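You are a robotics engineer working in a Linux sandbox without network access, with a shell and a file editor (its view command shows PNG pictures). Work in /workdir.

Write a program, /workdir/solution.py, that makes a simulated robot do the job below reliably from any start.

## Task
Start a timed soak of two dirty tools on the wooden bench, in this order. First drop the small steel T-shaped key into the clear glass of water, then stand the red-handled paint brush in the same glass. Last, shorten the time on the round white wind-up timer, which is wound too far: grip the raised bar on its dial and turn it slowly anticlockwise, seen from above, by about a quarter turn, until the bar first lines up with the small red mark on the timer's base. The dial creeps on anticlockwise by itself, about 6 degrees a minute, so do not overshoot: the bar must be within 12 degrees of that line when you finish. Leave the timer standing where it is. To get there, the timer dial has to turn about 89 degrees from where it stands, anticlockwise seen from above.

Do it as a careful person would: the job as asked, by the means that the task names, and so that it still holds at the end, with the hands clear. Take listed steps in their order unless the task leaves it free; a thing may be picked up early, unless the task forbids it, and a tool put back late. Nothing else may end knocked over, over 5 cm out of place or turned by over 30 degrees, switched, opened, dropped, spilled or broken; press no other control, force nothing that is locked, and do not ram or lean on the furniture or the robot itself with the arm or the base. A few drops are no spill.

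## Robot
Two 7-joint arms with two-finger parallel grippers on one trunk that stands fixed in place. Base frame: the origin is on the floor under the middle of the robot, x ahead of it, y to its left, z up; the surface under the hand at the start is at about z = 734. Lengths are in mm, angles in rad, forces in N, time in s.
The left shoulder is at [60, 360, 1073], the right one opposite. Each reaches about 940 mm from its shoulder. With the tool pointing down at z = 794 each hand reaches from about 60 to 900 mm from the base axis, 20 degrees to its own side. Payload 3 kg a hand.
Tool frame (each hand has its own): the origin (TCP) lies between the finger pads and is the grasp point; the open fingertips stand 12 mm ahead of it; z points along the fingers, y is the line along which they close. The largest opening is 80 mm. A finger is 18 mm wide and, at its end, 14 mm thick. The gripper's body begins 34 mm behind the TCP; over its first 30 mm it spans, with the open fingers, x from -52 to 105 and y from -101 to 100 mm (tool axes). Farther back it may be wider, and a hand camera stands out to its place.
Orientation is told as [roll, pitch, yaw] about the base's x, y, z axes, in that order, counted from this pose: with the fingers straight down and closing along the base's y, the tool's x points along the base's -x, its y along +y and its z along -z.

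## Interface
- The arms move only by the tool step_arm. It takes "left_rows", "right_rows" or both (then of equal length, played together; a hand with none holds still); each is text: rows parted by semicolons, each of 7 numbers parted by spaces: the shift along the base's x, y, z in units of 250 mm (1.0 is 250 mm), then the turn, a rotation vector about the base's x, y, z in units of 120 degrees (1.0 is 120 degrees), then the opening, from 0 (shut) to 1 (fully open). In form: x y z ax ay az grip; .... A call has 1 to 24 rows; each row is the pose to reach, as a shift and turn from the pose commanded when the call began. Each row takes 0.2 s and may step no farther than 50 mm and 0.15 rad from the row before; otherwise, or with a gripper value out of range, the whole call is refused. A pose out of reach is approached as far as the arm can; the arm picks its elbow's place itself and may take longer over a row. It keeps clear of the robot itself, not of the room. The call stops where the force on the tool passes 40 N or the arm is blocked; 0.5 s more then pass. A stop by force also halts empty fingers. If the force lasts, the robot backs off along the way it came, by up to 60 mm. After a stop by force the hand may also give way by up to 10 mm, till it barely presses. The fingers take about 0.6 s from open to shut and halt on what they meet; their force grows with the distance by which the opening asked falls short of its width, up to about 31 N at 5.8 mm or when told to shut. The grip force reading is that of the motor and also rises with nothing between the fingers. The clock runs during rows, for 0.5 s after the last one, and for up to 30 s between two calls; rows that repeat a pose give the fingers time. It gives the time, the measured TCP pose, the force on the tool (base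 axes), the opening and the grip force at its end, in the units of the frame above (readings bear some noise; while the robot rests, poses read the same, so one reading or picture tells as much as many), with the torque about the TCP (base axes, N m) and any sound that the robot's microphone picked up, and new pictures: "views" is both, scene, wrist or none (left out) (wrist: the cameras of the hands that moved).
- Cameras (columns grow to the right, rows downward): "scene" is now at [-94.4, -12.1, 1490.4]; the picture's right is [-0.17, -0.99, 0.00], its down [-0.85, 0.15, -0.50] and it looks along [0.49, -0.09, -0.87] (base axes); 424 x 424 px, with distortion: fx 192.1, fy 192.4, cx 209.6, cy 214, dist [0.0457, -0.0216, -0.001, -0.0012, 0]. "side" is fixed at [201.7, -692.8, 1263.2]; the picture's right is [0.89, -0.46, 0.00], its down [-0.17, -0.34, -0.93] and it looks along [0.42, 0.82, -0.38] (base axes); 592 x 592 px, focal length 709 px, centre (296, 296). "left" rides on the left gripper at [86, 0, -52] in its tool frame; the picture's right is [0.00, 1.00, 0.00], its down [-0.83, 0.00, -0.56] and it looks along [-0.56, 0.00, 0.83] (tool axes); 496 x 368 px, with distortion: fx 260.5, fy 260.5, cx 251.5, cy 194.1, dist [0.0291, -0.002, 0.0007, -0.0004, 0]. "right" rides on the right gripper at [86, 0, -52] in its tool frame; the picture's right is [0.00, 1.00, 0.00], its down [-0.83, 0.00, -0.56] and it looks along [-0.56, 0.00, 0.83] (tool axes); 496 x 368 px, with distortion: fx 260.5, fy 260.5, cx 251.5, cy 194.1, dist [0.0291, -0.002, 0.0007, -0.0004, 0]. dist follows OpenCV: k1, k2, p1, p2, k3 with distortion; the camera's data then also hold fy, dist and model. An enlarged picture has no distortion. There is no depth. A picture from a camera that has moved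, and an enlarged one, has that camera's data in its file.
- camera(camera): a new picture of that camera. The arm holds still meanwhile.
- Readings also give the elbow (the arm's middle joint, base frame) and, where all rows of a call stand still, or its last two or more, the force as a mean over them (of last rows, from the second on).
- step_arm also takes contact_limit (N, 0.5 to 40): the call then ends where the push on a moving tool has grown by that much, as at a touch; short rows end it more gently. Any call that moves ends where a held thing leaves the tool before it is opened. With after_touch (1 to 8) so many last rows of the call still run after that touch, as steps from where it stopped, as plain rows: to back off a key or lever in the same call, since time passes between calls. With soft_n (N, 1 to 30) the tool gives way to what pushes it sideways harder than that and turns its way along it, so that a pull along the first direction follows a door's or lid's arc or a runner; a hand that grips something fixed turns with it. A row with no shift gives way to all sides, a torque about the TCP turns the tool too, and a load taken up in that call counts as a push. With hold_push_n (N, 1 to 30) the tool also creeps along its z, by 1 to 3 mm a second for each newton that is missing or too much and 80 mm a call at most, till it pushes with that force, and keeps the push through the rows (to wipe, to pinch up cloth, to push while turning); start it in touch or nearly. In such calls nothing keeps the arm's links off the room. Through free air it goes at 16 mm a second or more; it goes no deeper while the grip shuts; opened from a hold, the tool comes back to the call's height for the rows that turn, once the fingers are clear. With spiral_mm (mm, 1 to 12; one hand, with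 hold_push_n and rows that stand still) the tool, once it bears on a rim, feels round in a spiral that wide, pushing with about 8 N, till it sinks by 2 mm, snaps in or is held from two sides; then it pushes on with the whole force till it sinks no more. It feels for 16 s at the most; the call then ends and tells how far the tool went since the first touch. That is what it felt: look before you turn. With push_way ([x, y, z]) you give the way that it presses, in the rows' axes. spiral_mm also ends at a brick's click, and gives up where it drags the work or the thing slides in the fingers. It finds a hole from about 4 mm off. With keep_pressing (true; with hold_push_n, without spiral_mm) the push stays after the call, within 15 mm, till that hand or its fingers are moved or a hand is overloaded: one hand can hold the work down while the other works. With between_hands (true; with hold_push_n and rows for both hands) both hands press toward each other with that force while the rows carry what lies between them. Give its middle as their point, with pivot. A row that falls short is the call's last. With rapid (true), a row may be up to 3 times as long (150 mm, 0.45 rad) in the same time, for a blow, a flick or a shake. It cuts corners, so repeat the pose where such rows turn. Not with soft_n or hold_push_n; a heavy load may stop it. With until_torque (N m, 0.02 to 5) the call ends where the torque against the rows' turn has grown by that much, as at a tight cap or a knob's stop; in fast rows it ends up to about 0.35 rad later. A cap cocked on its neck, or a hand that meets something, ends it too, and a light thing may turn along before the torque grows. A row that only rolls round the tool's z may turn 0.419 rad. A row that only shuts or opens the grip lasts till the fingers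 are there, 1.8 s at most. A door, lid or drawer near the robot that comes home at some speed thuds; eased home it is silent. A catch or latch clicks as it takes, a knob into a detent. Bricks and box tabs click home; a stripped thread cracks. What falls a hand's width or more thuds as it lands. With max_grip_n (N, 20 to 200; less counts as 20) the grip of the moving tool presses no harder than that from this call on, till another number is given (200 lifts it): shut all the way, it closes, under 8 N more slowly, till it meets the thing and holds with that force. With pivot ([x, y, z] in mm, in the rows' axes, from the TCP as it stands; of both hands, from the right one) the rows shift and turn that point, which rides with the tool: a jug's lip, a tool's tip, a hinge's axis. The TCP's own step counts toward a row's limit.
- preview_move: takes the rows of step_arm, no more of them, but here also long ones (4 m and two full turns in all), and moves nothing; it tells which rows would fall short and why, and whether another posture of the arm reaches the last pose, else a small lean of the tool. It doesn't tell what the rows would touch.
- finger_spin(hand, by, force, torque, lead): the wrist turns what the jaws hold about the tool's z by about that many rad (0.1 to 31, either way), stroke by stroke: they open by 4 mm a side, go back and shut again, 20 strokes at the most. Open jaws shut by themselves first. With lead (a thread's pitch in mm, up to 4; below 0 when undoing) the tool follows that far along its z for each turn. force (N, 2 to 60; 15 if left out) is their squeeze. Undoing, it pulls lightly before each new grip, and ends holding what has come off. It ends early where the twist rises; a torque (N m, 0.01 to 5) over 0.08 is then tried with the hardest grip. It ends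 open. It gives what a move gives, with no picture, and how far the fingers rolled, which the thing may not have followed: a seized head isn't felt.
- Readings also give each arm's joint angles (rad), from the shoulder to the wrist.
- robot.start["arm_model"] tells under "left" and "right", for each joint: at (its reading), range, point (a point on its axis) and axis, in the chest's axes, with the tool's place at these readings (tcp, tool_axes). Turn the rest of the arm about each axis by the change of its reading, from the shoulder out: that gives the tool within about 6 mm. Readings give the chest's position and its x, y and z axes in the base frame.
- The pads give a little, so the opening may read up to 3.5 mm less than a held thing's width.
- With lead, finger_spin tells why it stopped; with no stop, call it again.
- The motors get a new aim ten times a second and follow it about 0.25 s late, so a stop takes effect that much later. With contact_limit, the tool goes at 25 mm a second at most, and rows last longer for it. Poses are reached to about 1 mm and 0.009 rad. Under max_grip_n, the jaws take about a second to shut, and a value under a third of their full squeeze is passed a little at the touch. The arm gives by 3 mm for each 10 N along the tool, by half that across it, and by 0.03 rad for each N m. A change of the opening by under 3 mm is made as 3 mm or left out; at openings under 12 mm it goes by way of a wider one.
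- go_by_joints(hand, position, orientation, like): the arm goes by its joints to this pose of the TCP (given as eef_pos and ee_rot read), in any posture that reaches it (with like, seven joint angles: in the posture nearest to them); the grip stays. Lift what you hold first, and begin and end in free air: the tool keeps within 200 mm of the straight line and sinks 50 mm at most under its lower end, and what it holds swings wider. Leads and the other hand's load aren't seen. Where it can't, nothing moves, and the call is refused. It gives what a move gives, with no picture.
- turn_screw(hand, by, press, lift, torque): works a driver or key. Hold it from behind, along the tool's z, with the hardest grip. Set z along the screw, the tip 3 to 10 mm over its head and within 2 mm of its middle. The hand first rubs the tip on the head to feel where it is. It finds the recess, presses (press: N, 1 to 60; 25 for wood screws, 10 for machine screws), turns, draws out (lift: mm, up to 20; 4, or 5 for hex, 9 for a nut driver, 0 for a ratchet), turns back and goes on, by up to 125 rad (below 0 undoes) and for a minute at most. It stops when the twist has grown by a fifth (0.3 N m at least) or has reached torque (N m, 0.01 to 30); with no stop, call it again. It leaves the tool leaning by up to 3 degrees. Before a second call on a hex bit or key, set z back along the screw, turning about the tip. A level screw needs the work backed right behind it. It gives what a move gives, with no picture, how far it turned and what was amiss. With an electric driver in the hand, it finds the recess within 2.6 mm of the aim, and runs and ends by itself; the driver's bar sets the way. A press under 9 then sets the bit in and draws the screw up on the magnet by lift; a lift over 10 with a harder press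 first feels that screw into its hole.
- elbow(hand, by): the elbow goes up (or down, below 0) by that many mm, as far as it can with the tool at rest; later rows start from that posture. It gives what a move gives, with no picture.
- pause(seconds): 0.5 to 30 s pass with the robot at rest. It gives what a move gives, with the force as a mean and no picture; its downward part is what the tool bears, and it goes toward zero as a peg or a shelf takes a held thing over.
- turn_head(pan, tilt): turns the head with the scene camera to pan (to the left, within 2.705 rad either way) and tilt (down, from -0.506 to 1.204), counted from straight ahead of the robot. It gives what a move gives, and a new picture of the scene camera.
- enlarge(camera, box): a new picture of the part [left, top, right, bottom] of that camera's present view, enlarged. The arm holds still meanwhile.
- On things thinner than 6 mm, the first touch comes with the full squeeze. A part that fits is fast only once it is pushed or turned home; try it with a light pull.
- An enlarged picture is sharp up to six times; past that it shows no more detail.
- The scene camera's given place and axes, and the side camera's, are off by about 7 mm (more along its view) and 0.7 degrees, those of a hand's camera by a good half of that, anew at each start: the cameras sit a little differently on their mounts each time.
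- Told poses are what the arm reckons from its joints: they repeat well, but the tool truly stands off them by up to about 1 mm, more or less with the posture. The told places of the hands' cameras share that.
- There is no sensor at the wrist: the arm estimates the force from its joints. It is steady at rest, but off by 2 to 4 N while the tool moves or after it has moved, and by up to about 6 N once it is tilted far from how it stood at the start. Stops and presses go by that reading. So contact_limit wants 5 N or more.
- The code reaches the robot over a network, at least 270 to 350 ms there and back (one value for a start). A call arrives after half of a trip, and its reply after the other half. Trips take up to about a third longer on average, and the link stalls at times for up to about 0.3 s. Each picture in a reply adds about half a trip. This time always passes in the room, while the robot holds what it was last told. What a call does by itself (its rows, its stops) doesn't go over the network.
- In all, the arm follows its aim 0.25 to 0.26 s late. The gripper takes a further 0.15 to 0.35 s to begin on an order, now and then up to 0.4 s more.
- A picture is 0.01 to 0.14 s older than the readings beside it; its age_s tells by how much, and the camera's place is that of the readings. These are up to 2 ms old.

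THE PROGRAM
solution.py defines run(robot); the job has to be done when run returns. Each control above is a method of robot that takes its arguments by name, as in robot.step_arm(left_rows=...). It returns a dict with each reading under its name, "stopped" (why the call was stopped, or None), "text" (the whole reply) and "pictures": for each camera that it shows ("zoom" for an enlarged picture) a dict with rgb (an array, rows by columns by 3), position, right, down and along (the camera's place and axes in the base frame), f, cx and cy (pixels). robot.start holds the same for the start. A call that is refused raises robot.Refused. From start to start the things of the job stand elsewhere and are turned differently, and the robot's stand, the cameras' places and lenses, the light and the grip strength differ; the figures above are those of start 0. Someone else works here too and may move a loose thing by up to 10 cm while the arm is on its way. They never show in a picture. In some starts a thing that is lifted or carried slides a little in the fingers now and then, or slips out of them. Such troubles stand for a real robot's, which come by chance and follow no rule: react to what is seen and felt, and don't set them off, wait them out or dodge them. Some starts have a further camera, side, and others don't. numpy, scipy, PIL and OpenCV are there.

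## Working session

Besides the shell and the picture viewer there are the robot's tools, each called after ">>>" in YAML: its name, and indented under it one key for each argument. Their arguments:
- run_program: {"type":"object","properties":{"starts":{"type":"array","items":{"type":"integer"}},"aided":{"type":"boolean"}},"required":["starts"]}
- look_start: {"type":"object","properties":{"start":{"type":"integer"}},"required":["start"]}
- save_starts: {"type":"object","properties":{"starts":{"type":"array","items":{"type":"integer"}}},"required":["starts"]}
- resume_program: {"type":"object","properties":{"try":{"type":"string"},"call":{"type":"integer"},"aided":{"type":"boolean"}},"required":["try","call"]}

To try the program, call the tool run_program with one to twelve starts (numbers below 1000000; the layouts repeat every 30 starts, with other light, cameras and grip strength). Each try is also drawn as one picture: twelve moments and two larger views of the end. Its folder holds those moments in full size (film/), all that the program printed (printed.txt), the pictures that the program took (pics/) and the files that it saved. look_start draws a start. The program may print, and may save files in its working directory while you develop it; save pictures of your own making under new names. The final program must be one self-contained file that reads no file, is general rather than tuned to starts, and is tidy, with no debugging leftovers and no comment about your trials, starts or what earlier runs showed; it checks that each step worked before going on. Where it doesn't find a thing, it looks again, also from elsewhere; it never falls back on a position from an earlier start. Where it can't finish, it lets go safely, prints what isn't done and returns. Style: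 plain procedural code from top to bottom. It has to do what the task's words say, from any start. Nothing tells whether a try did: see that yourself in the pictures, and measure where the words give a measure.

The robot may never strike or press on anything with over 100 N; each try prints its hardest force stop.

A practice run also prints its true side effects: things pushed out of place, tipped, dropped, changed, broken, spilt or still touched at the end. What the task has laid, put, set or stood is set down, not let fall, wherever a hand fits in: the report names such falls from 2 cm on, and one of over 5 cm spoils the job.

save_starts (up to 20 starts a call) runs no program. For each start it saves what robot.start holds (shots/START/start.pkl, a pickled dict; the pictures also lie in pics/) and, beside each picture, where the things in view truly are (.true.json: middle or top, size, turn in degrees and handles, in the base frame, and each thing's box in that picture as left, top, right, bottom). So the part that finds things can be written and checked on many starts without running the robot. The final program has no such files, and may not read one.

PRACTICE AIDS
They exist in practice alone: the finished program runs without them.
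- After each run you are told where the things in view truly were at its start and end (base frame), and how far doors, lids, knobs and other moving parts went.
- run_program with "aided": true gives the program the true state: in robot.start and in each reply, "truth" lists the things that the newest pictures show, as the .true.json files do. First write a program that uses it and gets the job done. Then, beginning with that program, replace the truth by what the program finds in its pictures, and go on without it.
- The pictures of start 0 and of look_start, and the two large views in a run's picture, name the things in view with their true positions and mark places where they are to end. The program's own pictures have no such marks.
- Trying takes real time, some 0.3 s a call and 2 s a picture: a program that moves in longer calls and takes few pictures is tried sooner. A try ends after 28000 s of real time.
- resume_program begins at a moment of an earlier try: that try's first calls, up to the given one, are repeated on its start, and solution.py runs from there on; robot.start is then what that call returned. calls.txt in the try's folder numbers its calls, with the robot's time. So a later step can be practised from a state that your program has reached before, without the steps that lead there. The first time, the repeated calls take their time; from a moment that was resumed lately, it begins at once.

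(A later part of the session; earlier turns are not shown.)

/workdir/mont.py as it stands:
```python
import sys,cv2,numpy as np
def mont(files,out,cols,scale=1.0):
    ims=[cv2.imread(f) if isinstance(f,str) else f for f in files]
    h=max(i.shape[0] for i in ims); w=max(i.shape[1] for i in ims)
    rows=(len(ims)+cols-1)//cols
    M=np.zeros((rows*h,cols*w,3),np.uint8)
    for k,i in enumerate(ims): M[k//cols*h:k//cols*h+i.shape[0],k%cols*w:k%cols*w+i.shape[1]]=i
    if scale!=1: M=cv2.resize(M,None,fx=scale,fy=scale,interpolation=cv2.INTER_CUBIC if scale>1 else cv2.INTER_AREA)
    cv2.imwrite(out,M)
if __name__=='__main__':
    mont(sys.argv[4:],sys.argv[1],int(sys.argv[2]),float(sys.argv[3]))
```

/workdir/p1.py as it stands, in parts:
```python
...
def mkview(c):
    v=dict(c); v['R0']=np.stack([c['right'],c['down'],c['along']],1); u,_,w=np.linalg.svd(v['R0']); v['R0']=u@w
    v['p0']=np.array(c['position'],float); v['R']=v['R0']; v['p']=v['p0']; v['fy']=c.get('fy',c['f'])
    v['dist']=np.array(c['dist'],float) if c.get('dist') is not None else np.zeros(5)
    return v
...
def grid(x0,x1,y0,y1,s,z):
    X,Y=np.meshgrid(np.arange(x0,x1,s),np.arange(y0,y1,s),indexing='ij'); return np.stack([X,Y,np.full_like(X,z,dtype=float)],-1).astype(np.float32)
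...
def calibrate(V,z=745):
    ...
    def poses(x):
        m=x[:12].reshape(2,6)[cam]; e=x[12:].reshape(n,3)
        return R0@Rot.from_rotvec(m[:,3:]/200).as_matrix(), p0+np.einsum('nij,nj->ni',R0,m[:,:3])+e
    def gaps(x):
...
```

```bash
cd /workdir; cat > per.py <<'E'
import numpy as np, cv2
from scipy import ndimage as ndi
from scipy.optimize import least_squares
from scipy.spatial.transform import Rotation as Rot

PAD_MIDDLE = np.array([-1.5, 45.9, 3.0])   # where an open finger's pad is centred, as its camera sees it


def make_view(picture, hand, tcp, tool):
    """A pinhole view of a hand camera's picture, with the open fingers masked out."""
    K = np.array([[picture["f"], 0, picture["cx"]], [0, picture.get("fy", picture["f"]), picture["cy"]], [0, 0, 1.0]])
    rgb = np.ascontiguousarray(picture["rgb"])
    mask = np.full(rgb.shape[:2], 255, np.uint8)
    if picture.get("dist") is not None:
        dist = np.array(picture["dist"], float)
        maps = cv2.initUndistortRectifyMap(K, dist, None, K, rgb.shape[1::-1], cv2.CV_32FC1)
        rgb = cv2.remap(rgb, *maps, cv2.INTER_CUBIC, borderMode=cv2.BORDER_REPLICATE)
        mask = cv2.remap(mask, *maps, cv2.INTER_NEAREST)
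    row, col = np.mgrid[:rgb.shape[0], :rgb.shape[1]]
    a, b = np.abs(col - K[0, 2]) / K[0, 0], (row - K[1, 2]) / K[1, 1]
    mask[(b > 0.25) & (a > 0.29) & (b > 0.25 + 0.8 * (a - 0.68))] = 0
    u, _, w = np.linalg.svd(np.stack([picture["right"], picture["down"], picture["along"]], 1))
    told = (np.array(picture["position"], float), u @ w)
    return {"rgb": rgb, "mask": mask, "K": K, "told": told, "p": told[0], "R": told[1], "hand": hand, "tool": (tcp, tool)}


def project(view, points):
    q = (np.asarray(points, float) - view["p"]) @ view["R"] @ view["K"].T
    return q[..., :2] / np.maximum(q[..., 2:], 1.0)


def camera_rays(view, pixels):
    pixels = np.asarray(pixels, float)
    return np.concatenate([pixels, np.ones_like(pixels[..., :1])], -1) @ np.linalg.inv(view["K"]).T


def on_level(view, pixels, z):
    d = camera_rays(view, pixels) @ view["R"].T
    return view["p"] + d * ((z - view["p"][2]) / np.minimum(d[..., 2:], -1e-3))


def make_grid(low, high, step):
    low = np.array(low[:2], float)
    return {"low": low, "step": step, "shape": tuple(int(n) for n in np.ceil((np.array(high[:2]) - low) / step))}


def cell_to_xy(grid, cells):
    return grid["low"] + grid["step"] * np.asarray(cells, float)


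def xy_to_cell(grid, xy):
    return (np.asarray(xy, float)[..., :2] - grid["low"]) / grid["step"]


def top_view(view, image, grid, z, mode=cv2.INTER_LINEAR):
    """The image laid on the level z: rows run along the base's x, columns along its y."""
    s = grid["step"]
    H = view["K"] @ view["R"].T @ np.array([[0, s, grid["low"][0] - view["p"][0]], [s, 0, grid["low"][1] - view["p"][1]], [0, 0, z - view["p"][2]]])
    return cv2.warpPerspective(image, H, grid["shape"][::-1], flags=mode | cv2.WARP_INVERSE_MAP)


def pad_pixels(views):
    """Middles of the two dark finger pads, which stay put while the background changes."""
    bright = np.max([cv2.GaussianBlur(v["rgb"].max(2).astype(np.float32), (0, 0), 0.7) for v in views], 0)
    found = []
    for side in (-1, 1):
        u, w = (views[0]["K"] @ [0.47 * side, 0.45, 1])[:2].astype(int) - 60
        window = bright[w:w + 130, u:u + 120]
        labels, _ = ndi.label(ndi.binary_opening(window < np.percentile(window, [8, 45]).mean(), iterations=2))
        row, col = ndi.center_of_mass(labels == 1 + np.argmax(np.bincount(labels.ravel(), minlength=2)[1:]))
        found.append([u + col, w + row])
    return np.array(found)


def match_views(views, grid, z):
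    sift = cv2.SIFT_create(nfeatures=700, contrastThreshold=0.012, edgeThreshold=7, enable_precise_upscale=True)
    for v in views:
        grey = top_view(v, cv2.cvtColor(v["rgb"], cv2.COLOR_RGB2GRAY), grid, z, cv2.INTER_CUBIC)
        grey = (255 * (grey / 255) ** 0.7).astype(np.uint8)
        seen = cv2.erode(top_view(v, v["mask"], grid, z, cv2.INTER_NEAREST), np.ones((15, 15)))
        spots = [cv2.KeyPoint(x, y, size, 0, 0, octave) for x, y, size, octave in
                 sorted({(*k.pt, k.size, k.octave) for k in sift.detect(grey, seen) if k.size < 12})]
        spots, looks = sift.compute(grey, spots)
        xy = cell_to_xy(grid, [k.pt[::-1] for k in spots])
        v["spots"] = (xy, looks, camera_rays(v, project(v, np.c_[xy, np.full(len(xy), z)])))
    first, second, rays_a, rays_b = [], [], [], []
    for i, (xy_a, looks_a, a) in enumerate(v["spots"] for v in views):
        for j, (xy_b, looks_b, b) in enumerate(v["spots"] for v in views[:i]):
            unlike = (looks_a ** 2).sum(1)[:, None] + (looks_b ** 2).sum(1) - 2 * looks_a @ looks_b.T
            unlike[np.linalg.norm(xy_a[:, None] - xy_b, axis=2) > 45] = 1e6
            best, two = unlike.argmin(1), np.partition(unlike, 1, axis=1)
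            good = (two[:, 0] < 0.5 * two[:, 1]) & (two[:, 0] < 260 ** 2) & (unlike.argmin(0)[best] == np.arange(len(best)))
            first += [i] * good.sum()
            second += [j] * good.sum()
            rays_a.append(a[good])
            rays_b.append(b[best[good]])
    return np.array(first), np.array(second), np.vstack(rays_a), np.vstack(rays_b)


def mounted(told, mount):
    return told[0] + told[1] @ mount[:3], told[1] @ Rot.from_rotvec(mount[3:] / 200).as_matrix()


def calibrate(views, z):
    """How each hand's camera truly sits, from matched spots and the finger pads; also the spots' places."""
    hands = sorted({v["hand"] for v in views})
    middle = np.mean([v["tool"][0] for v in views], 0)
    first, second, rays_a, rays_b = match_views(views, make_grid(middle - [260, 420, 0], middle + [300, 420, 0], 1.0), z)
    owners = [[v for v in views if v["hand"] == hand] for hand in hands]
    pad_rays = [camera_rays(own[0], pad_pixels(own)) for own in owners]

    def meet(x):
        places = [mounted(v["told"], x.reshape(-1, 6)[hands.index(v["hand"])]) for v in views]
        p, R = np.array([q[0] for q in places]), np.array([q[1] for q in places])
        a, b = np.einsum("nij,nj->ni", R[first], rays_a), np.einsum("nij,nj->ni", R[second], rays_b)
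        normal, base = np.cross(a, b), p[second] - p[first]
        size = np.linalg.norm(normal, axis=1) + 1e-9
        reach = (np.cross(base, b) * normal).sum(1) / size ** 2
        return (base * normal).sum(1) / size, p[first] + reach[:, None] * a, size

    def pad_errors(x):
        errors = []
        for own, rays, mount in zip(owners, pad_rays, x.reshape(-1, 6)):
            p, R = mounted(own[-1]["told"], mount)
            tcp, tool = own[-1]["tool"]
            pads = (tcp + PAD_MIDDLE * [[1, -1, 1], [1, 1, 1]] @ tool.T - p) @ R
            errors.append((pads - rays * pads[:, 2:])[:, :2].ravel())
        return np.concatenate(errors)

    x = np.zeros(6 * len(hands))
    spread = np.tile([3, 3, 3, 1.2, 1.2, 1.2], len(hands))
    for scale in (4, 2, 1, 0.6, 0.5, 0.5):
        weight = 1 / (1 + (meet(x)[0] / scale) ** 2)
        pad_weight = 15 / (1 + (pad_errors(x) / (3 * scale)) ** 2) * (scale < 4)
        x = least_squares(lambda q: np.r_[meet(q)[0] * weight, pad_errors(q) * pad_weight, q / spread], x, method="lm", max_nfev=40).x
    gaps, points, size = meet(x)
    return dict(zip(hands, x.reshape(-1, 6))), points[(np.abs(gaps) < 1) & (size > 0.25)]
E
cat > t1.py <<'E'
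from per import *
import pickle,glob,time,sys
from mont import mont
def load(d):
    L=pickle.load(open(d+'/log.pkl','rb')); V=[make_view(c,c['cam'],*c['poses'][c['cam']]) for c in L]
    m,P=calibrate(V,745)
    for v in V: v['p'],v['R']=mounted(v['told'],m[v['hand']])
    T={}
    for c in L:
        for t in c['truth'] or []: T[t['name']]=t
    return V,m,P,T
if __name__=='__main__':
  for d in sorted(glob.glob('runs/005_start*')):
    t=time.time(); V,m,P,T=load(d)
    hh,e=np.histogram(P[:,2],np.arange(715,760,.25)); hh=ndi.gaussian_filter1d(hh*1.,3)
    print(d,{h:x.round(1) for h,x in m.items()},len(P),e[hh.argmax()],round(time.time()-t,1))
    pickle.dump((V,m,P,T),open('view/'+d.split('/')[-1]+'.pkl','wb'))
E
python3 t1.py
cat > t2.py <<'E'
from per import *
import pickle,glob,time,sys
from mont import mont
def sweep(V,grid,levels):
    prep=[]
    for v in V:
        lg=np.log(cv2.GaussianBlur(v['rgb'].astype(np.float32),(0,0),0.7)+12)
        prep.append(np.dstack([lg.mean(2),lg[...,0]-lg[...,2],lg[...,0]-lg[...,1],v['mask']/np.float32(255)]))
    A=np.zeros((len(levels),)+grid['shape'],np.float32); B=A.copy(); N=A.copy()
    for k,z in enumerate(levels):
        S=0;Q=0;n=0;C=[];M=[]
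        for v,im in zip(V,prep):
            w=top_view(v,im,grid,z); m=cv2.erode((w[...,3]>.99).astype(np.float32),np.ones((5,5)))
            g=np.ascontiguousarray(w[...,0]); d=g-cv2.blur(g,(5,5)); d=m*d/np.sqrt(cv2.blur(d*d,(5,5))+0.012**2)
            S=S+d; Q=Q+d*d; n=n+m; C.append(w[...,:3]); M.append(m)
        A[k]=cv2.blur((S*S-Q)/np.maximum(n*(n-1),12),(3,3))
        mean=sum(c*m[...,None] for c,m in zip(C,M))/np.maximum(n,1)[...,None]
        B[k]=sum(np.minimum(np.abs(c-mean)@np.float32([.6,1,1]),.5)*m for c,m in zip(C,M))/np.maximum(n,1)
        N[k]=n
    return A,B,N
def sgm(cost,p1,p2):
    tot=np.zeros_like(cost)
    for axis in(1,2):
        c=np.ascontiguousarray(np.moveaxis(cost,axis,0)); t=np.moveaxis(tot,axis,0)
        for order in(range(len(c)),range(len(c)-1,-1,-1)):
            L=np.zeros_like(c[0])
            for i in order:
                b=np.minimum(L,p2); b[1:]=np.minimum(b[1:],L[:-1]+p1); b[:-1]=np.minimum(b[:-1],L[1:]+p1)
                L=c[i]+b; L-=L.min(0); t[i]+=L
    return tot
if __name__=='__main__':
  ims=[]
  for f in sorted(glob.glob('view/005_start*.pkl')):
    V,m,P,T=pickle.load(open(f,'rb')); c=np.array(T['timer dial']['centre'])
    g=make_grid(c+[-200,-130,0],c+[145,400,0],1.5); lev=np.arange(728,836,2.)
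    t=time.time(); A,B,N=sweep(V[2:],g,lev); t1=time.time()-t
    pickle.dump((A,B,N,g,lev),open(f+'.vol','wb'))
    for cost in (-A, -A+1.5*B):
        H=lev[sgm(cost,0.08,1.0).argmin(0)]
        ims.append(cv2.applyColorMap(np.clip((H-728)*2.4,0,255).astype(np.uint8),cv2.COLORMAP_TURBO))
    print(t1,time.time()-t)
  mont(ims,'view/a.png',2,1.7)
E
python3 t2.py
```

```text
runs/005_start0 {'left': array([ 3.6,  1.4,  1.1, -0.7, -0.2, -1.8]), 'right': array([-0.9,  0.4, -0.4, -1.8, -0.1, -0.1])} 1661 737.5 2.7
runs/005_start1 {'left': array([-1.5, -1.7,  4.5,  0.1,  0.2,  0.1]), 'right': array([-0.1,  4. ,  1.1, -0.4,  0.3, -0.3])} 1330 734.75 2.4
runs/005_start18 {'left': array([ 1.7,  0.5, 11.5, -0.1,  0.2,  2. ]), 'right': array([ 2.4,  6.9, -3. ,  0.3,  0.8, -0.3])} 1270 737.0 2.4
runs/005_start2 {'left': array([ 1.4, -2.8,  1.5, -0.9,  0.9, -0. ]), 'right': array([-0.7,  3.8,  3.7, -1.1,  0.3,  0.6])} 1360 735.0 2.4
2.005969762802124 2.2998170852661133
1.93642258644104 2.1334147453308105
1.9430298805236816 2.1463828086853027
1.863610029220581 2.083102226257324
```

View /workdir/view/a.png

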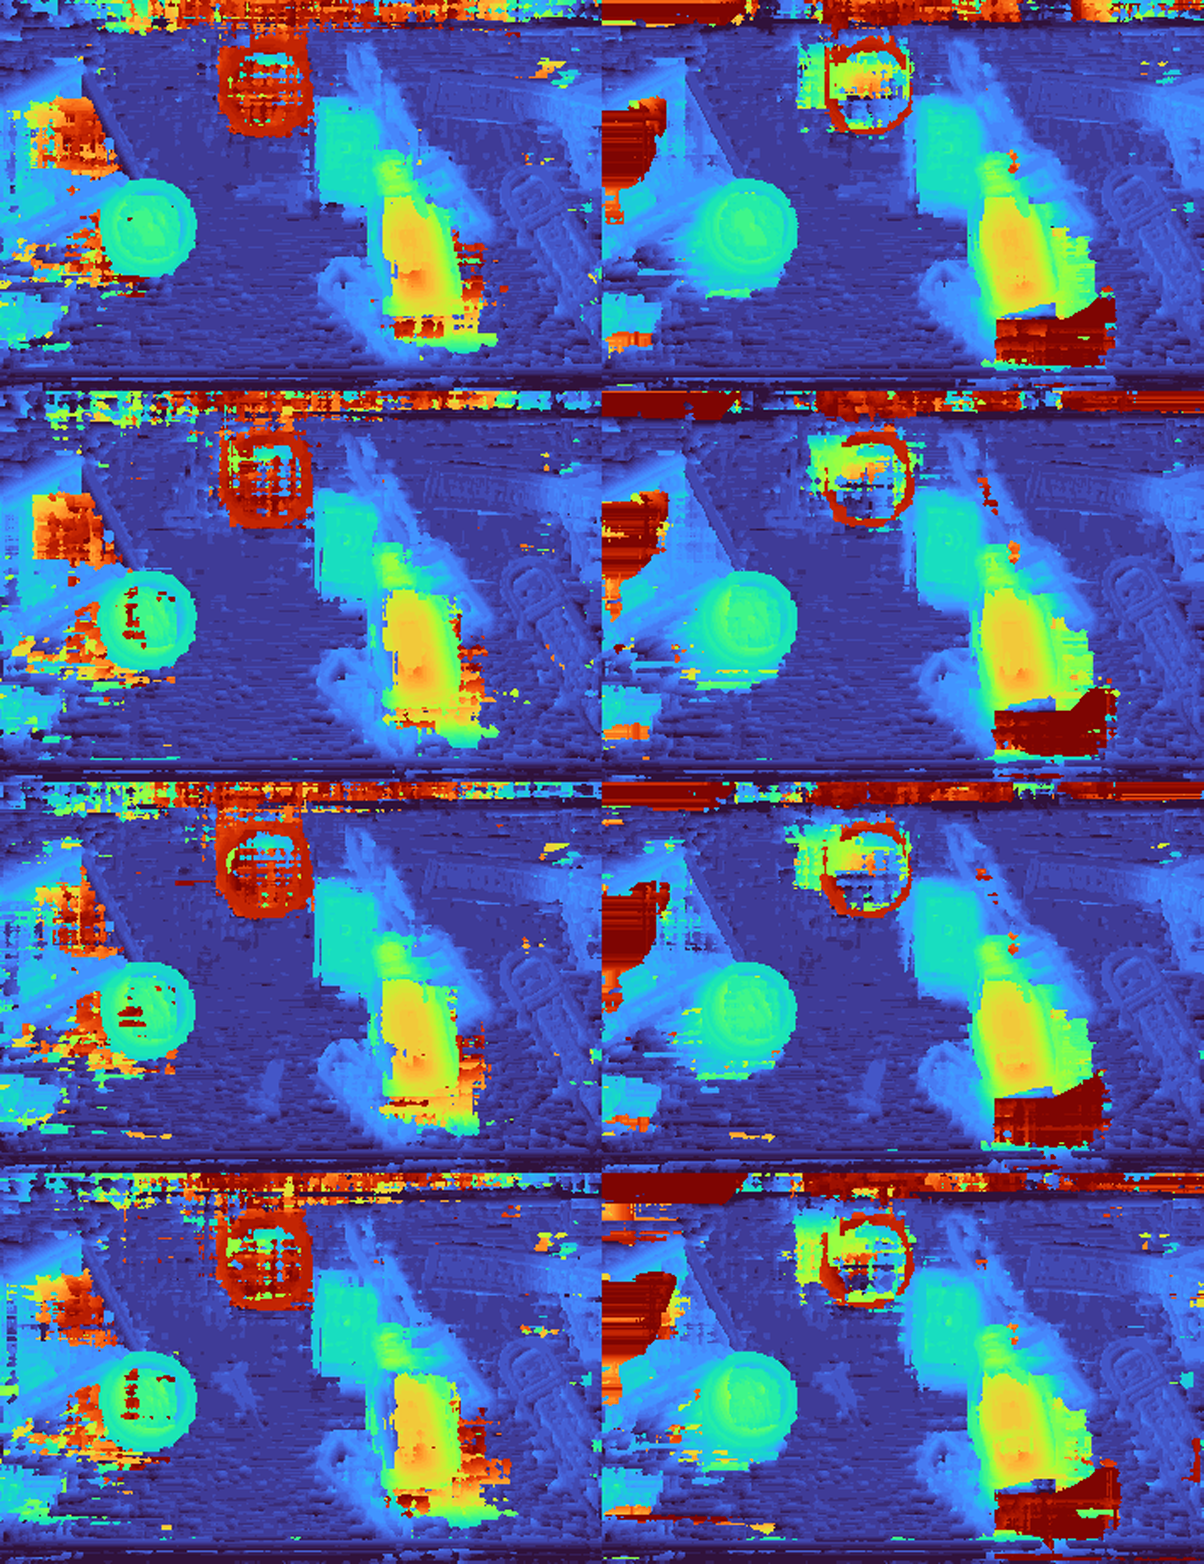

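```bash
cd /workdir; cat > per2.py <<'E'
from per import *


def tones(view):
    """Log brightness, two log colour ratios and the mask, as one image."""
    if "tones" not in view:
        lg = np.log(cv2.GaussianBlur(view["rgb"].astype(np.float32), (0, 0), 0.7) + 12)
        view["tones"] = np.dstack([lg.mean(2), lg[..., 0] - lg[..., 2], lg[..., 0] - lg[..., 1], view["mask"] / np.float32(255)])
    return view["tones"]


def grain(layer):
    """The local pattern of a top view, at even contrast, and where it is seen."""
    seen = cv2.erode((layer[..., 3] > 0.99).astype(np.float32), np.ones((5, 5)))
    grey = np.ascontiguousarray(layer[..., 0])
    fine = grey - cv2.blur(grey, (5, 5))
    return seen * fine / np.sqrt(cv2.blur(fine * fine, (5, 5)) + 0.012 ** 2), seen


def agreement(views, grid, z):
    patterns, seen = np.array([grain(top_view(v, tones(v), grid, z)) for v in views]).swapaxes(0, 1)
    n = seen.sum(0)
    return cv2.blur((patterns.sum(0) ** 2 - (patterns ** 2).sum(0)) / np.maximum(n * (n - 1), 12), (3, 3))


def smoothest_levels(cost):
    """Semi-global matching: the level of each cell that is cheap and like its neighbours'."""
    total = np.zeros_like(cost)
    for axis in (1, 2):
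        lines, sums = np.ascontiguousarray(np.moveaxis(cost, axis, 0)), np.moveaxis(total, axis, 0)
        for order in (range(len(lines)), reversed(range(len(lines)))):
            path = np.zeros_like(lines[0])
            for i in order:
                best = np.minimum(path, 1.0)
                best[1:] = np.minimum(best[1:], path[:-1] + 0.08)
                best[:-1] = np.minimum(best[:-1], path[1:] + 0.08)
                path = lines[i] + best
                path -= path.min(0)
                sums[i] += path
    return total.argmin(0)


def draped(views, grid, heights):
    """Each view laid on the height map, and the pixels at which it sees the cells."""
    points = np.dstack([cell_to_xy(grid, np.moveaxis(np.indices(grid["shape"]), 0, -1)), heights])
    pixels = [project(v, points).astype(np.float32) for v in views]
    return np.array([cv2.remap(tones(v), uv, None, cv2.INTER_LINEAR) for v, uv in zip(views, pixels)]), pixels


def usual_tone(layers):
    ranked = np.sort(np.where(layers[..., 3:] > 0.99, layers[..., :3], np.float32(99)), 0)
    count = (layers[..., 3:] > 0.99).sum(0)
    return np.take_along_axis(ranked, (count // 2)[None], 0)[0]


def height_map(views, grid, bench_z):
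    levels = bench_z + np.arange(-4, 104, 2.0)
    score = np.array([agreement(views, grid, z) for z in levels])
    cost = (0.0008 * np.abs(levels - bench_z)).astype(np.float32)[:, None, None] - score
    heights = levels[smoothest_levels(cost)]
    # A view that agrees with the others on a cell has free air all the way to it.
    layers, pixels = draped(views, grid, ndi.median_filter(heights, 5))
    patterns, seen = np.array([grain(layer) for layer in layers]).swapaxes(0, 1)
    usual, total, n = usual_tone(layers), patterns.sum(0), seen.sum(0)
    clear = np.zeros(cost.shape, np.float32)
    for v, layer, uv, pattern in zip(views, layers, pixels, patterns):
        alike = cv2.blur(pattern * (total - pattern) / np.maximum(n - 1, 3), (9, 9)) > 0.2
        alike &= cv2.dilate(np.abs(layer[..., :3] - usual) @ np.float32([0.25, 1, 1]), np.ones((3, 3))) < 0.2
        alike &= layer[..., 3] > 0.99
        floor = np.full(v["mask"].shape, 2000, np.float32)
        floor[tuple(np.round(uv[alike]).astype(int).T[::-1])] = heights[alike]
        floor = cv2.morphologyEx(floor, cv2.MORPH_OPEN, np.ones((3, 3)))
        clear += [top_view(v, 2000 - floor, grid, z, cv2.INTER_NEAREST) > 2008 - z for z in levels]
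    heights = levels[smoothest_levels(cost + 0.25 * np.minimum(clear, 4))]
    heights = ndi.median_filter(heights, 3)
    # Matching fattens things: take back the fringe that has the bench's colour.
    tone = usual_tone(draped(views, grid, heights)[0])
    flat = heights <= bench_z + 2
    wood = np.median(tone[flat & (n > 3)], 0)
    wooden = (np.abs(tone[..., 2] - wood[2]) < 0.5 * wood[2])
    return np.where(wooden & (ndi.distance_transform_edt(~flat) * grid["step"] < 6), bench_z, heights), score, clear, tone, wooden
E
cat > t2.py <<'E'
from per2 import *
import pickle,glob,time,sys
from mont import mont
def col(H): return cv2.applyColorMap(np.clip((H-728)*2.4,0,255).astype(np.uint8),cv2.COLORMAP_TURBO)
if __name__=='__main__':
  ims=[]
  for f in sorted(glob.glob('view/005_start*.pkl')):
    V,m,P,T=pickle.load(open(f,'rb')); c=np.array(T['timer dial']['centre'])
    g=make_grid(c+[-200,-130,0],c+[145,400,0],1.5)
    t=time.time(); H,score,clear,tone,wooden=height_map(V[2:],g,734)
    s=score[:5,30:200].mean((1,2)); print(time.time()-t,s.round(2))
    ims+=[col(H),np.clip(np.dstack([wooden*100,(tone[...,2]+.1)*300,(tone[...,0]-3)*90]),0,255).astype(np.uint8)]
    pickle.dump((g,H),open(f+'.map','wb'))
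  mont(ims,'view/a.png',2,1.7)
E
python3 t2.py
```

```text
1.9302818775177002 [0.06 0.13 0.19 0.2  0.15]
1.6875598430633545 [0.07 0.14 0.19 0.19 0.14]
1.720743179321289 [0.08 0.15 0.2  0.18 0.12]
1.7133283615112305 [0.06 0.12 0.17 0.17 0.14]
```

View /workdir/view/a.png

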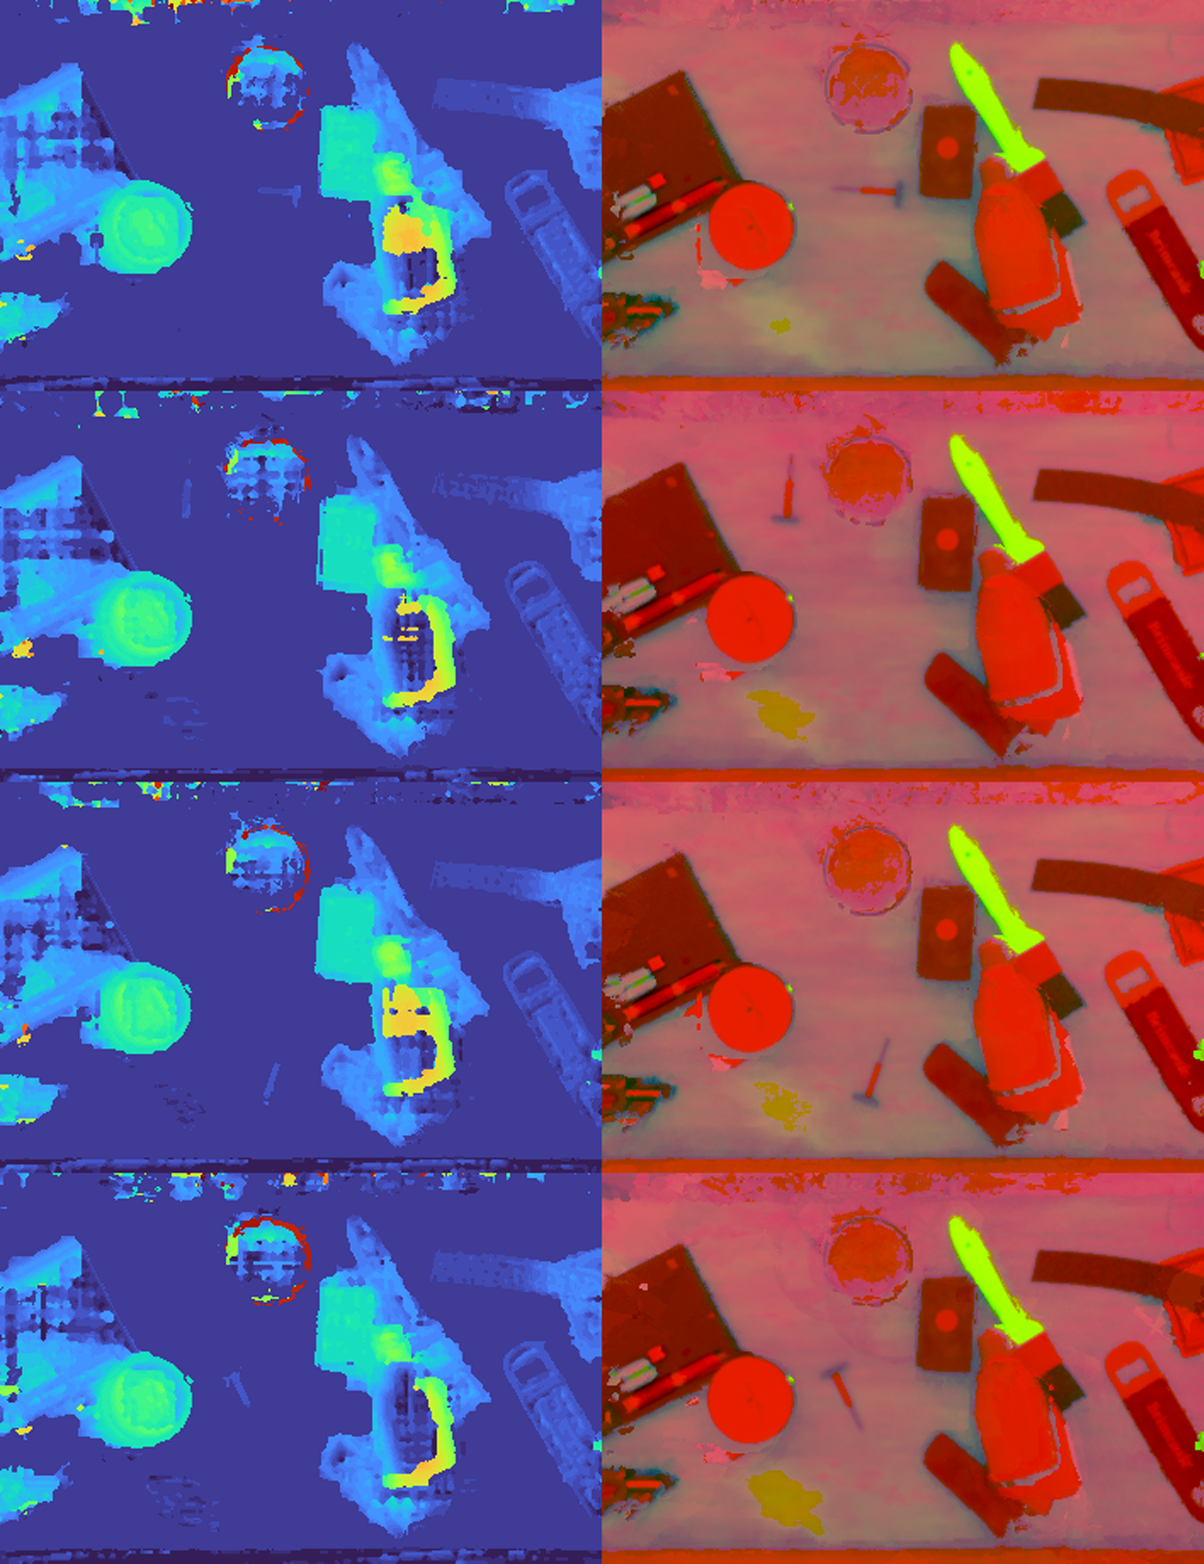

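```bash
cd /workdir; cat > t3.py <<'E'
from per2 import *
import pickle,json,glob
from mont import mont
def truth(s):
    th={}
    for f in glob.glob(f'shots/{s}/pics/*.true.json'):
        for t in json.load(open(f))['things']: th[t['name']]=t
    return th
if __name__=='__main__':
  rows=[]
  for s in range(30):
    d=pickle.load(open(f'shots/{s}/start.pkl','rb')); T=truth(s); c=np.array(T['timer dial']['centre'])
    for h in('left','right'):
        v=make_view(d['pictures'][h],h,None,None); t=tones(v)
        g=make_grid(c+[-170,-500,0],c+[110,700,0],3); w=top_view(v,t,g,734); w=w[w[...,3]>.99]
        g=make_grid(c+[150,-500,0],c+[300,700,0],3); wl=top_view(v,t,g,734); wl=wl[wl[...,3]>.99]
        u,r=(v['K']@[0.66,0.58,1])[:2].astype(int)
        wood=w[w[:,2]>np.percentile(w[:,2],35)]
        rows.append([*np.percentile(w[:,2],[10,50,90]),*np.median(wood,0)[:3],*(np.median(wl,0)[:3] if len(wl) else [np.nan]*3),v['K'][0,0]])
  np.set_printoptions(precision=2,suppress=True,linewidth=150)
  print(np.nanpercentile(np.array(rows),[0,10,50,90,100],axis=0))
  r=np.array(rows); print(np.nanpercentile(r[:,5]-r[:,8],[0,10,50,90,100]),np.nanpercentile(r[:,6]-r[:,3],[0,10,50,90,100]))
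E
python3 t3.py
```

```text
[[ -0.11   0.08   0.17   4.6    0.14   0.12   5.07  -0.06  -0.05 260.5 ]
 [ -0.08   0.14   0.21   4.71   0.21   0.17   5.21   0.04   0.01 260.5 ]
 [ -0.04   0.17   0.24   4.89   0.28   0.21   5.37   0.09   0.04 260.5 ]
 [ -0.     0.21   0.28   5.03   0.36   0.24   5.5    0.16   0.07 260.5 ]
 [  0.09   0.28   0.37   5.1    0.47   0.32   5.56   0.31   0.17 260.5 ]]
[0.15 0.15 0.16 0.18 0.24] [0.38 0.41 0.48 0.53 0.6 ]
```

```bash
cd /workdir; cat > t4.py <<'E'
from t3 import *
def pad_colour(v):
    px=[]
    for side in(-1,1):
        u,w=(v['K']@[0.49*side,0.46,1])[:2].astype(int); win=v['rgb'][w-25:w+25,u-25:u+25].reshape(-1,3).astype(float)
        g=win.mean(1); lo,hi=np.percentile(g,[10,50]); px.append(win[(g>=lo)&(g<=hi)])
    return np.vstack(px).mean(0)
rows=[]
for s in range(30):
    d=pickle.load(open(f'shots/{s}/start.pkl','rb')); T=truth(s); c=np.array(T['timer dial']['centre'])
    for h in('left','right'):
        v=make_view(d['pictures'][h],h,None,None); pc=pad_colour(v); v['rgb']=v['rgb']*(pc.mean()/pc); t=tones(v)
        g=make_grid(c+[-170,-500,0],c+[110,700,0],3); w=top_view(v,t,g,734); w=w[w[...,3]>.99]
        g=make_grid(c+[150,-500,0],c+[300,700,0],3); wl=top_view(v,t,g,734); wl=wl[wl[...,3]>.99]
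        wood=w[w[:,2]>np.percentile(w[:,2],35)]
        rows.append([*np.percentile(w[:,2],[10,50,90]),*np.median(wood,0)[:3],*(np.median(wl,0)[:3] if len(wl) else [np.nan]*3),pc.mean()])
np.set_printoptions(precision=2,suppress=True,linewidth=150)
print(np.nanpercentile(np.array(rows),[0,10,50,90,100],axis=0))
E
python3 t4.py
```

```text
[[ -0.08   0.1    0.2    4.6    0.17   0.15   5.07  -0.03  -0.06  37.97]
 [ -0.08   0.12   0.21   4.71   0.21   0.16   5.21   0.02   0.    49.99]
 [ -0.06   0.16   0.23   4.89   0.25   0.19   5.37   0.06   0.02  64.63]
 [ -0.03   0.18   0.24   5.03   0.28   0.2    5.5    0.1    0.04  79.41]
 [ -0.02   0.19   0.25   5.1    0.3    0.22   5.56   0.12   0.05 108.68]]
```

```bash
cd /workdir; python3 - <<'E'
s=open('per2.py').read()
s=s[:s.index('def height_map')]
s+='''
def woodiness(view):
    if "wood" not in view:
        ratio = tones(view)[..., 2]
        view["wood"] = ((ratio > 0.115) & (ratio < 0.45) & (view["mask"] > 0)).astype(np.float32)
    return view["wood"]


def level_cost(views, grid, z):
    layers = np.array([top_view(v, tones(v), grid, z) for v in views])
    patterns, seen = np.array([grain(layer) for layer in layers]).swapaxes(0, 1)
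    n = seen.sum(0)
    score = cv2.blur((patterns.sum(0) ** 2 - (patterns ** 2).sum(0)) / np.maximum(n * (n - 1), 12), (3, 3))
    tone = layers[..., :3] * seen[..., None]
    off = np.minimum(np.abs(tone - tone.sum(0) / np.maximum(n, 1)[..., None]) @ np.float32([0.6, 1, 1]), 0.5)
    wood = sum(top_view(v, woodiness(v), grid, z) for v in views)
    return score, (off * seen).sum(0) / np.maximum(n, 1), wood, n
'''
open('per2.py','w').write(s)
E
cat > t2.py <<'E'
from per2 import *
import pickle,glob,time,sys
from mont import mont
def col(H): return cv2.applyColorMap(np.clip((H-728)*2.4,0,255).astype(np.uint8),cv2.COLORMAP_TURBO)
def pad_colour(v):
    px=[]
    for side in(-1,1):
        u,w=(v['K']@[0.49*side,0.46,1])[:2].astype(int); win=v['rgb'][w-25:w+25,u-25:u+25].reshape(-1,3).astype(float)
        g=win.mean(1); lo,hi=np.percentile(g,[10,50]); px.append(win[(g>=lo)&(g<=hi)])
    return np.vstack(px).mean(0)
def wb(V):
    G={v['hand']:pad_colour(v) for v in V[:2]}
    for v in V: v['rgb']=np.clip(v['rgb']*(G[v['hand']].mean()/G[v['hand']]),0,255).astype(np.uint8)
if __name__=='__main__':
  ims=[]
  for f in sorted(glob.glob('view/005_start*.pkl')):
    V,m,P,T=pickle.load(open(f,'rb')); c=np.array(T['timer dial']['centre']); wb(V)
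    g=make_grid(c+[-200,-130,0],c+[145,400,0],1.5); lev=734+np.arange(0,104,2.)
    t=time.time(); A,B,W,N=np.array([level_cost(V[2:],g,z) for z in lev]).swapaxes(0,1)
    free=ndi.uniform_filter(W,(1,3,3))>0.9
    hull=lev[np.where((~free).any(0),len(lev)-1-(~free)[::-1].argmax(0),0)]
    pen=np.minimum(W,3)*0.4; pen[0]=0
    H=lev[smoothest_levels(-A+1.5*B+pen)]
    print(time.time()-t)
    ims+=[col(hull),col(H)]
    pickle.dump((g,lev,A,B,W,N),open(f+'.vol','wb'))
  mont(ims,'view/a.png',2,1.7)
E
python3 t2.py
```

```text
2.755052328109741
2.602628231048584
2.5137012004852295
2.552570343017578
```

View /workdir/view/a.png

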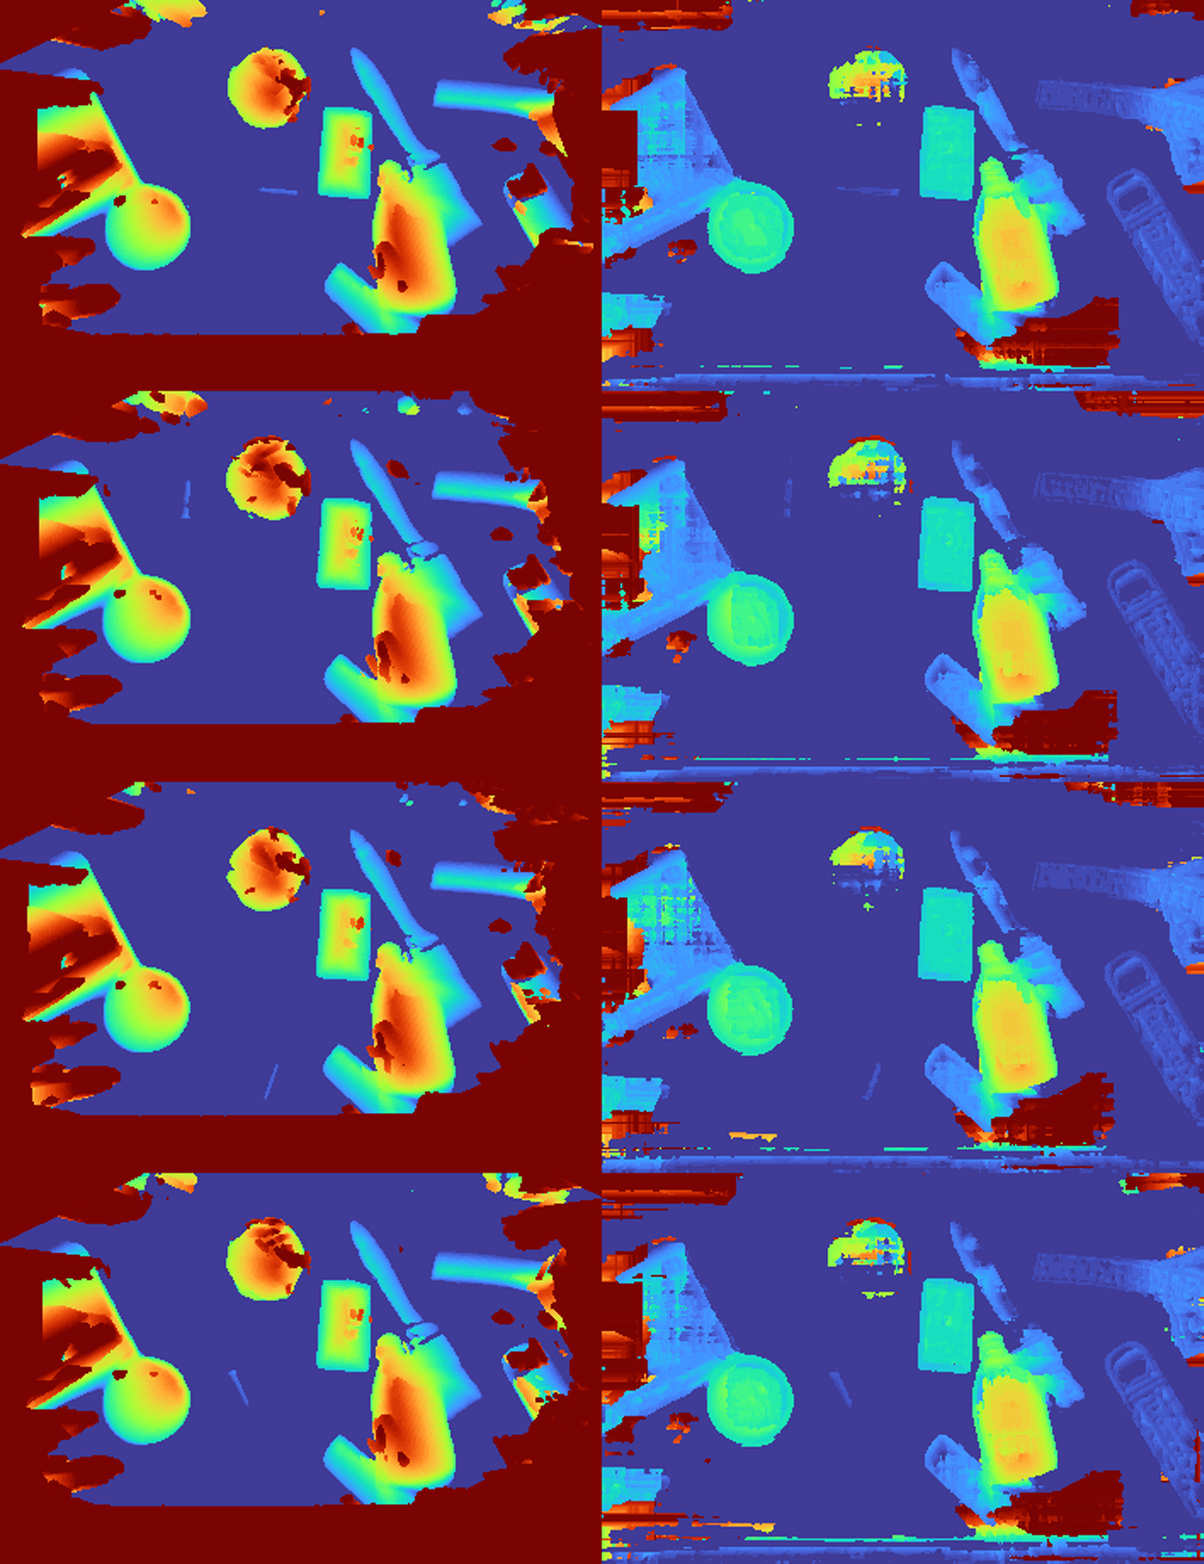

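```bash
cd /workdir; python3 - <<'E'
s=open('per2.py').read()
s=s[:s.index('def level_cost')]
s+='''def level_cost(views, grid, z):
    """How badly the views agree that the level z is a surface, and how many see bare wood through it."""
    layers = np.array([top_view(v, tones(v), grid, z) for v in views])
    patterns, seen = np.array([grain(layer) for layer in layers]).swapaxes(0, 1)
    n = seen.sum(0)
    alike = cv2.blur((patterns.sum(0) ** 2 - (patterns ** 2).sum(0)) / np.maximum(n * (n - 1), 12), (3, 3))
    tone = layers[..., :3] * seen[..., None]
    off = np.minimum(np.abs(tone - tone.sum(0) / np.maximum(n, 1)[..., None]) @ np.float32([0.6, 1, 1]), 0.5)
    return 1.5 * ((off * seen).sum(0) + 0.9) / (n + 2) - alike, sum(top_view(v, woodiness(v), grid, z) for v in views)


def height_map(views, grid, bench_z):
    levels = bench_z + np.arange(0, 104, 2.0)
    cost, wood = np.array([level_cost(views, grid, z) for z in levels]).swapaxes(0, 1)
    air_below = np.cumsum(np.minimum(wood, 1), 0)
    cost[1:] += 0.4 * np.minimum(wood[1:], 3) + 0.1 * np.clip(air_below[1:] - 8, 0, 10)
    return ndi.median_filter(levels[smoothest_levels(cost)], 3)
'''
open('per2.py','w').write(s)
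s=open('t2.py').read()
s=s[:s.index("    t=time.time(); A,B")]+'''    H=height_map(V[2:],g,734); H1=height_map(V[2:8],g,734); H2=height_map(V[8:],g,734)
    ims+=[col(H),col(H1),col(H2)]
    pickle.dump((g,H),open(f+'.map','wb'))
  mont(ims,'view/a.png',3,1.25)
'''
open('t2.py','w').write(s)
E
python3 t2.py
```

```text
(no output)
```

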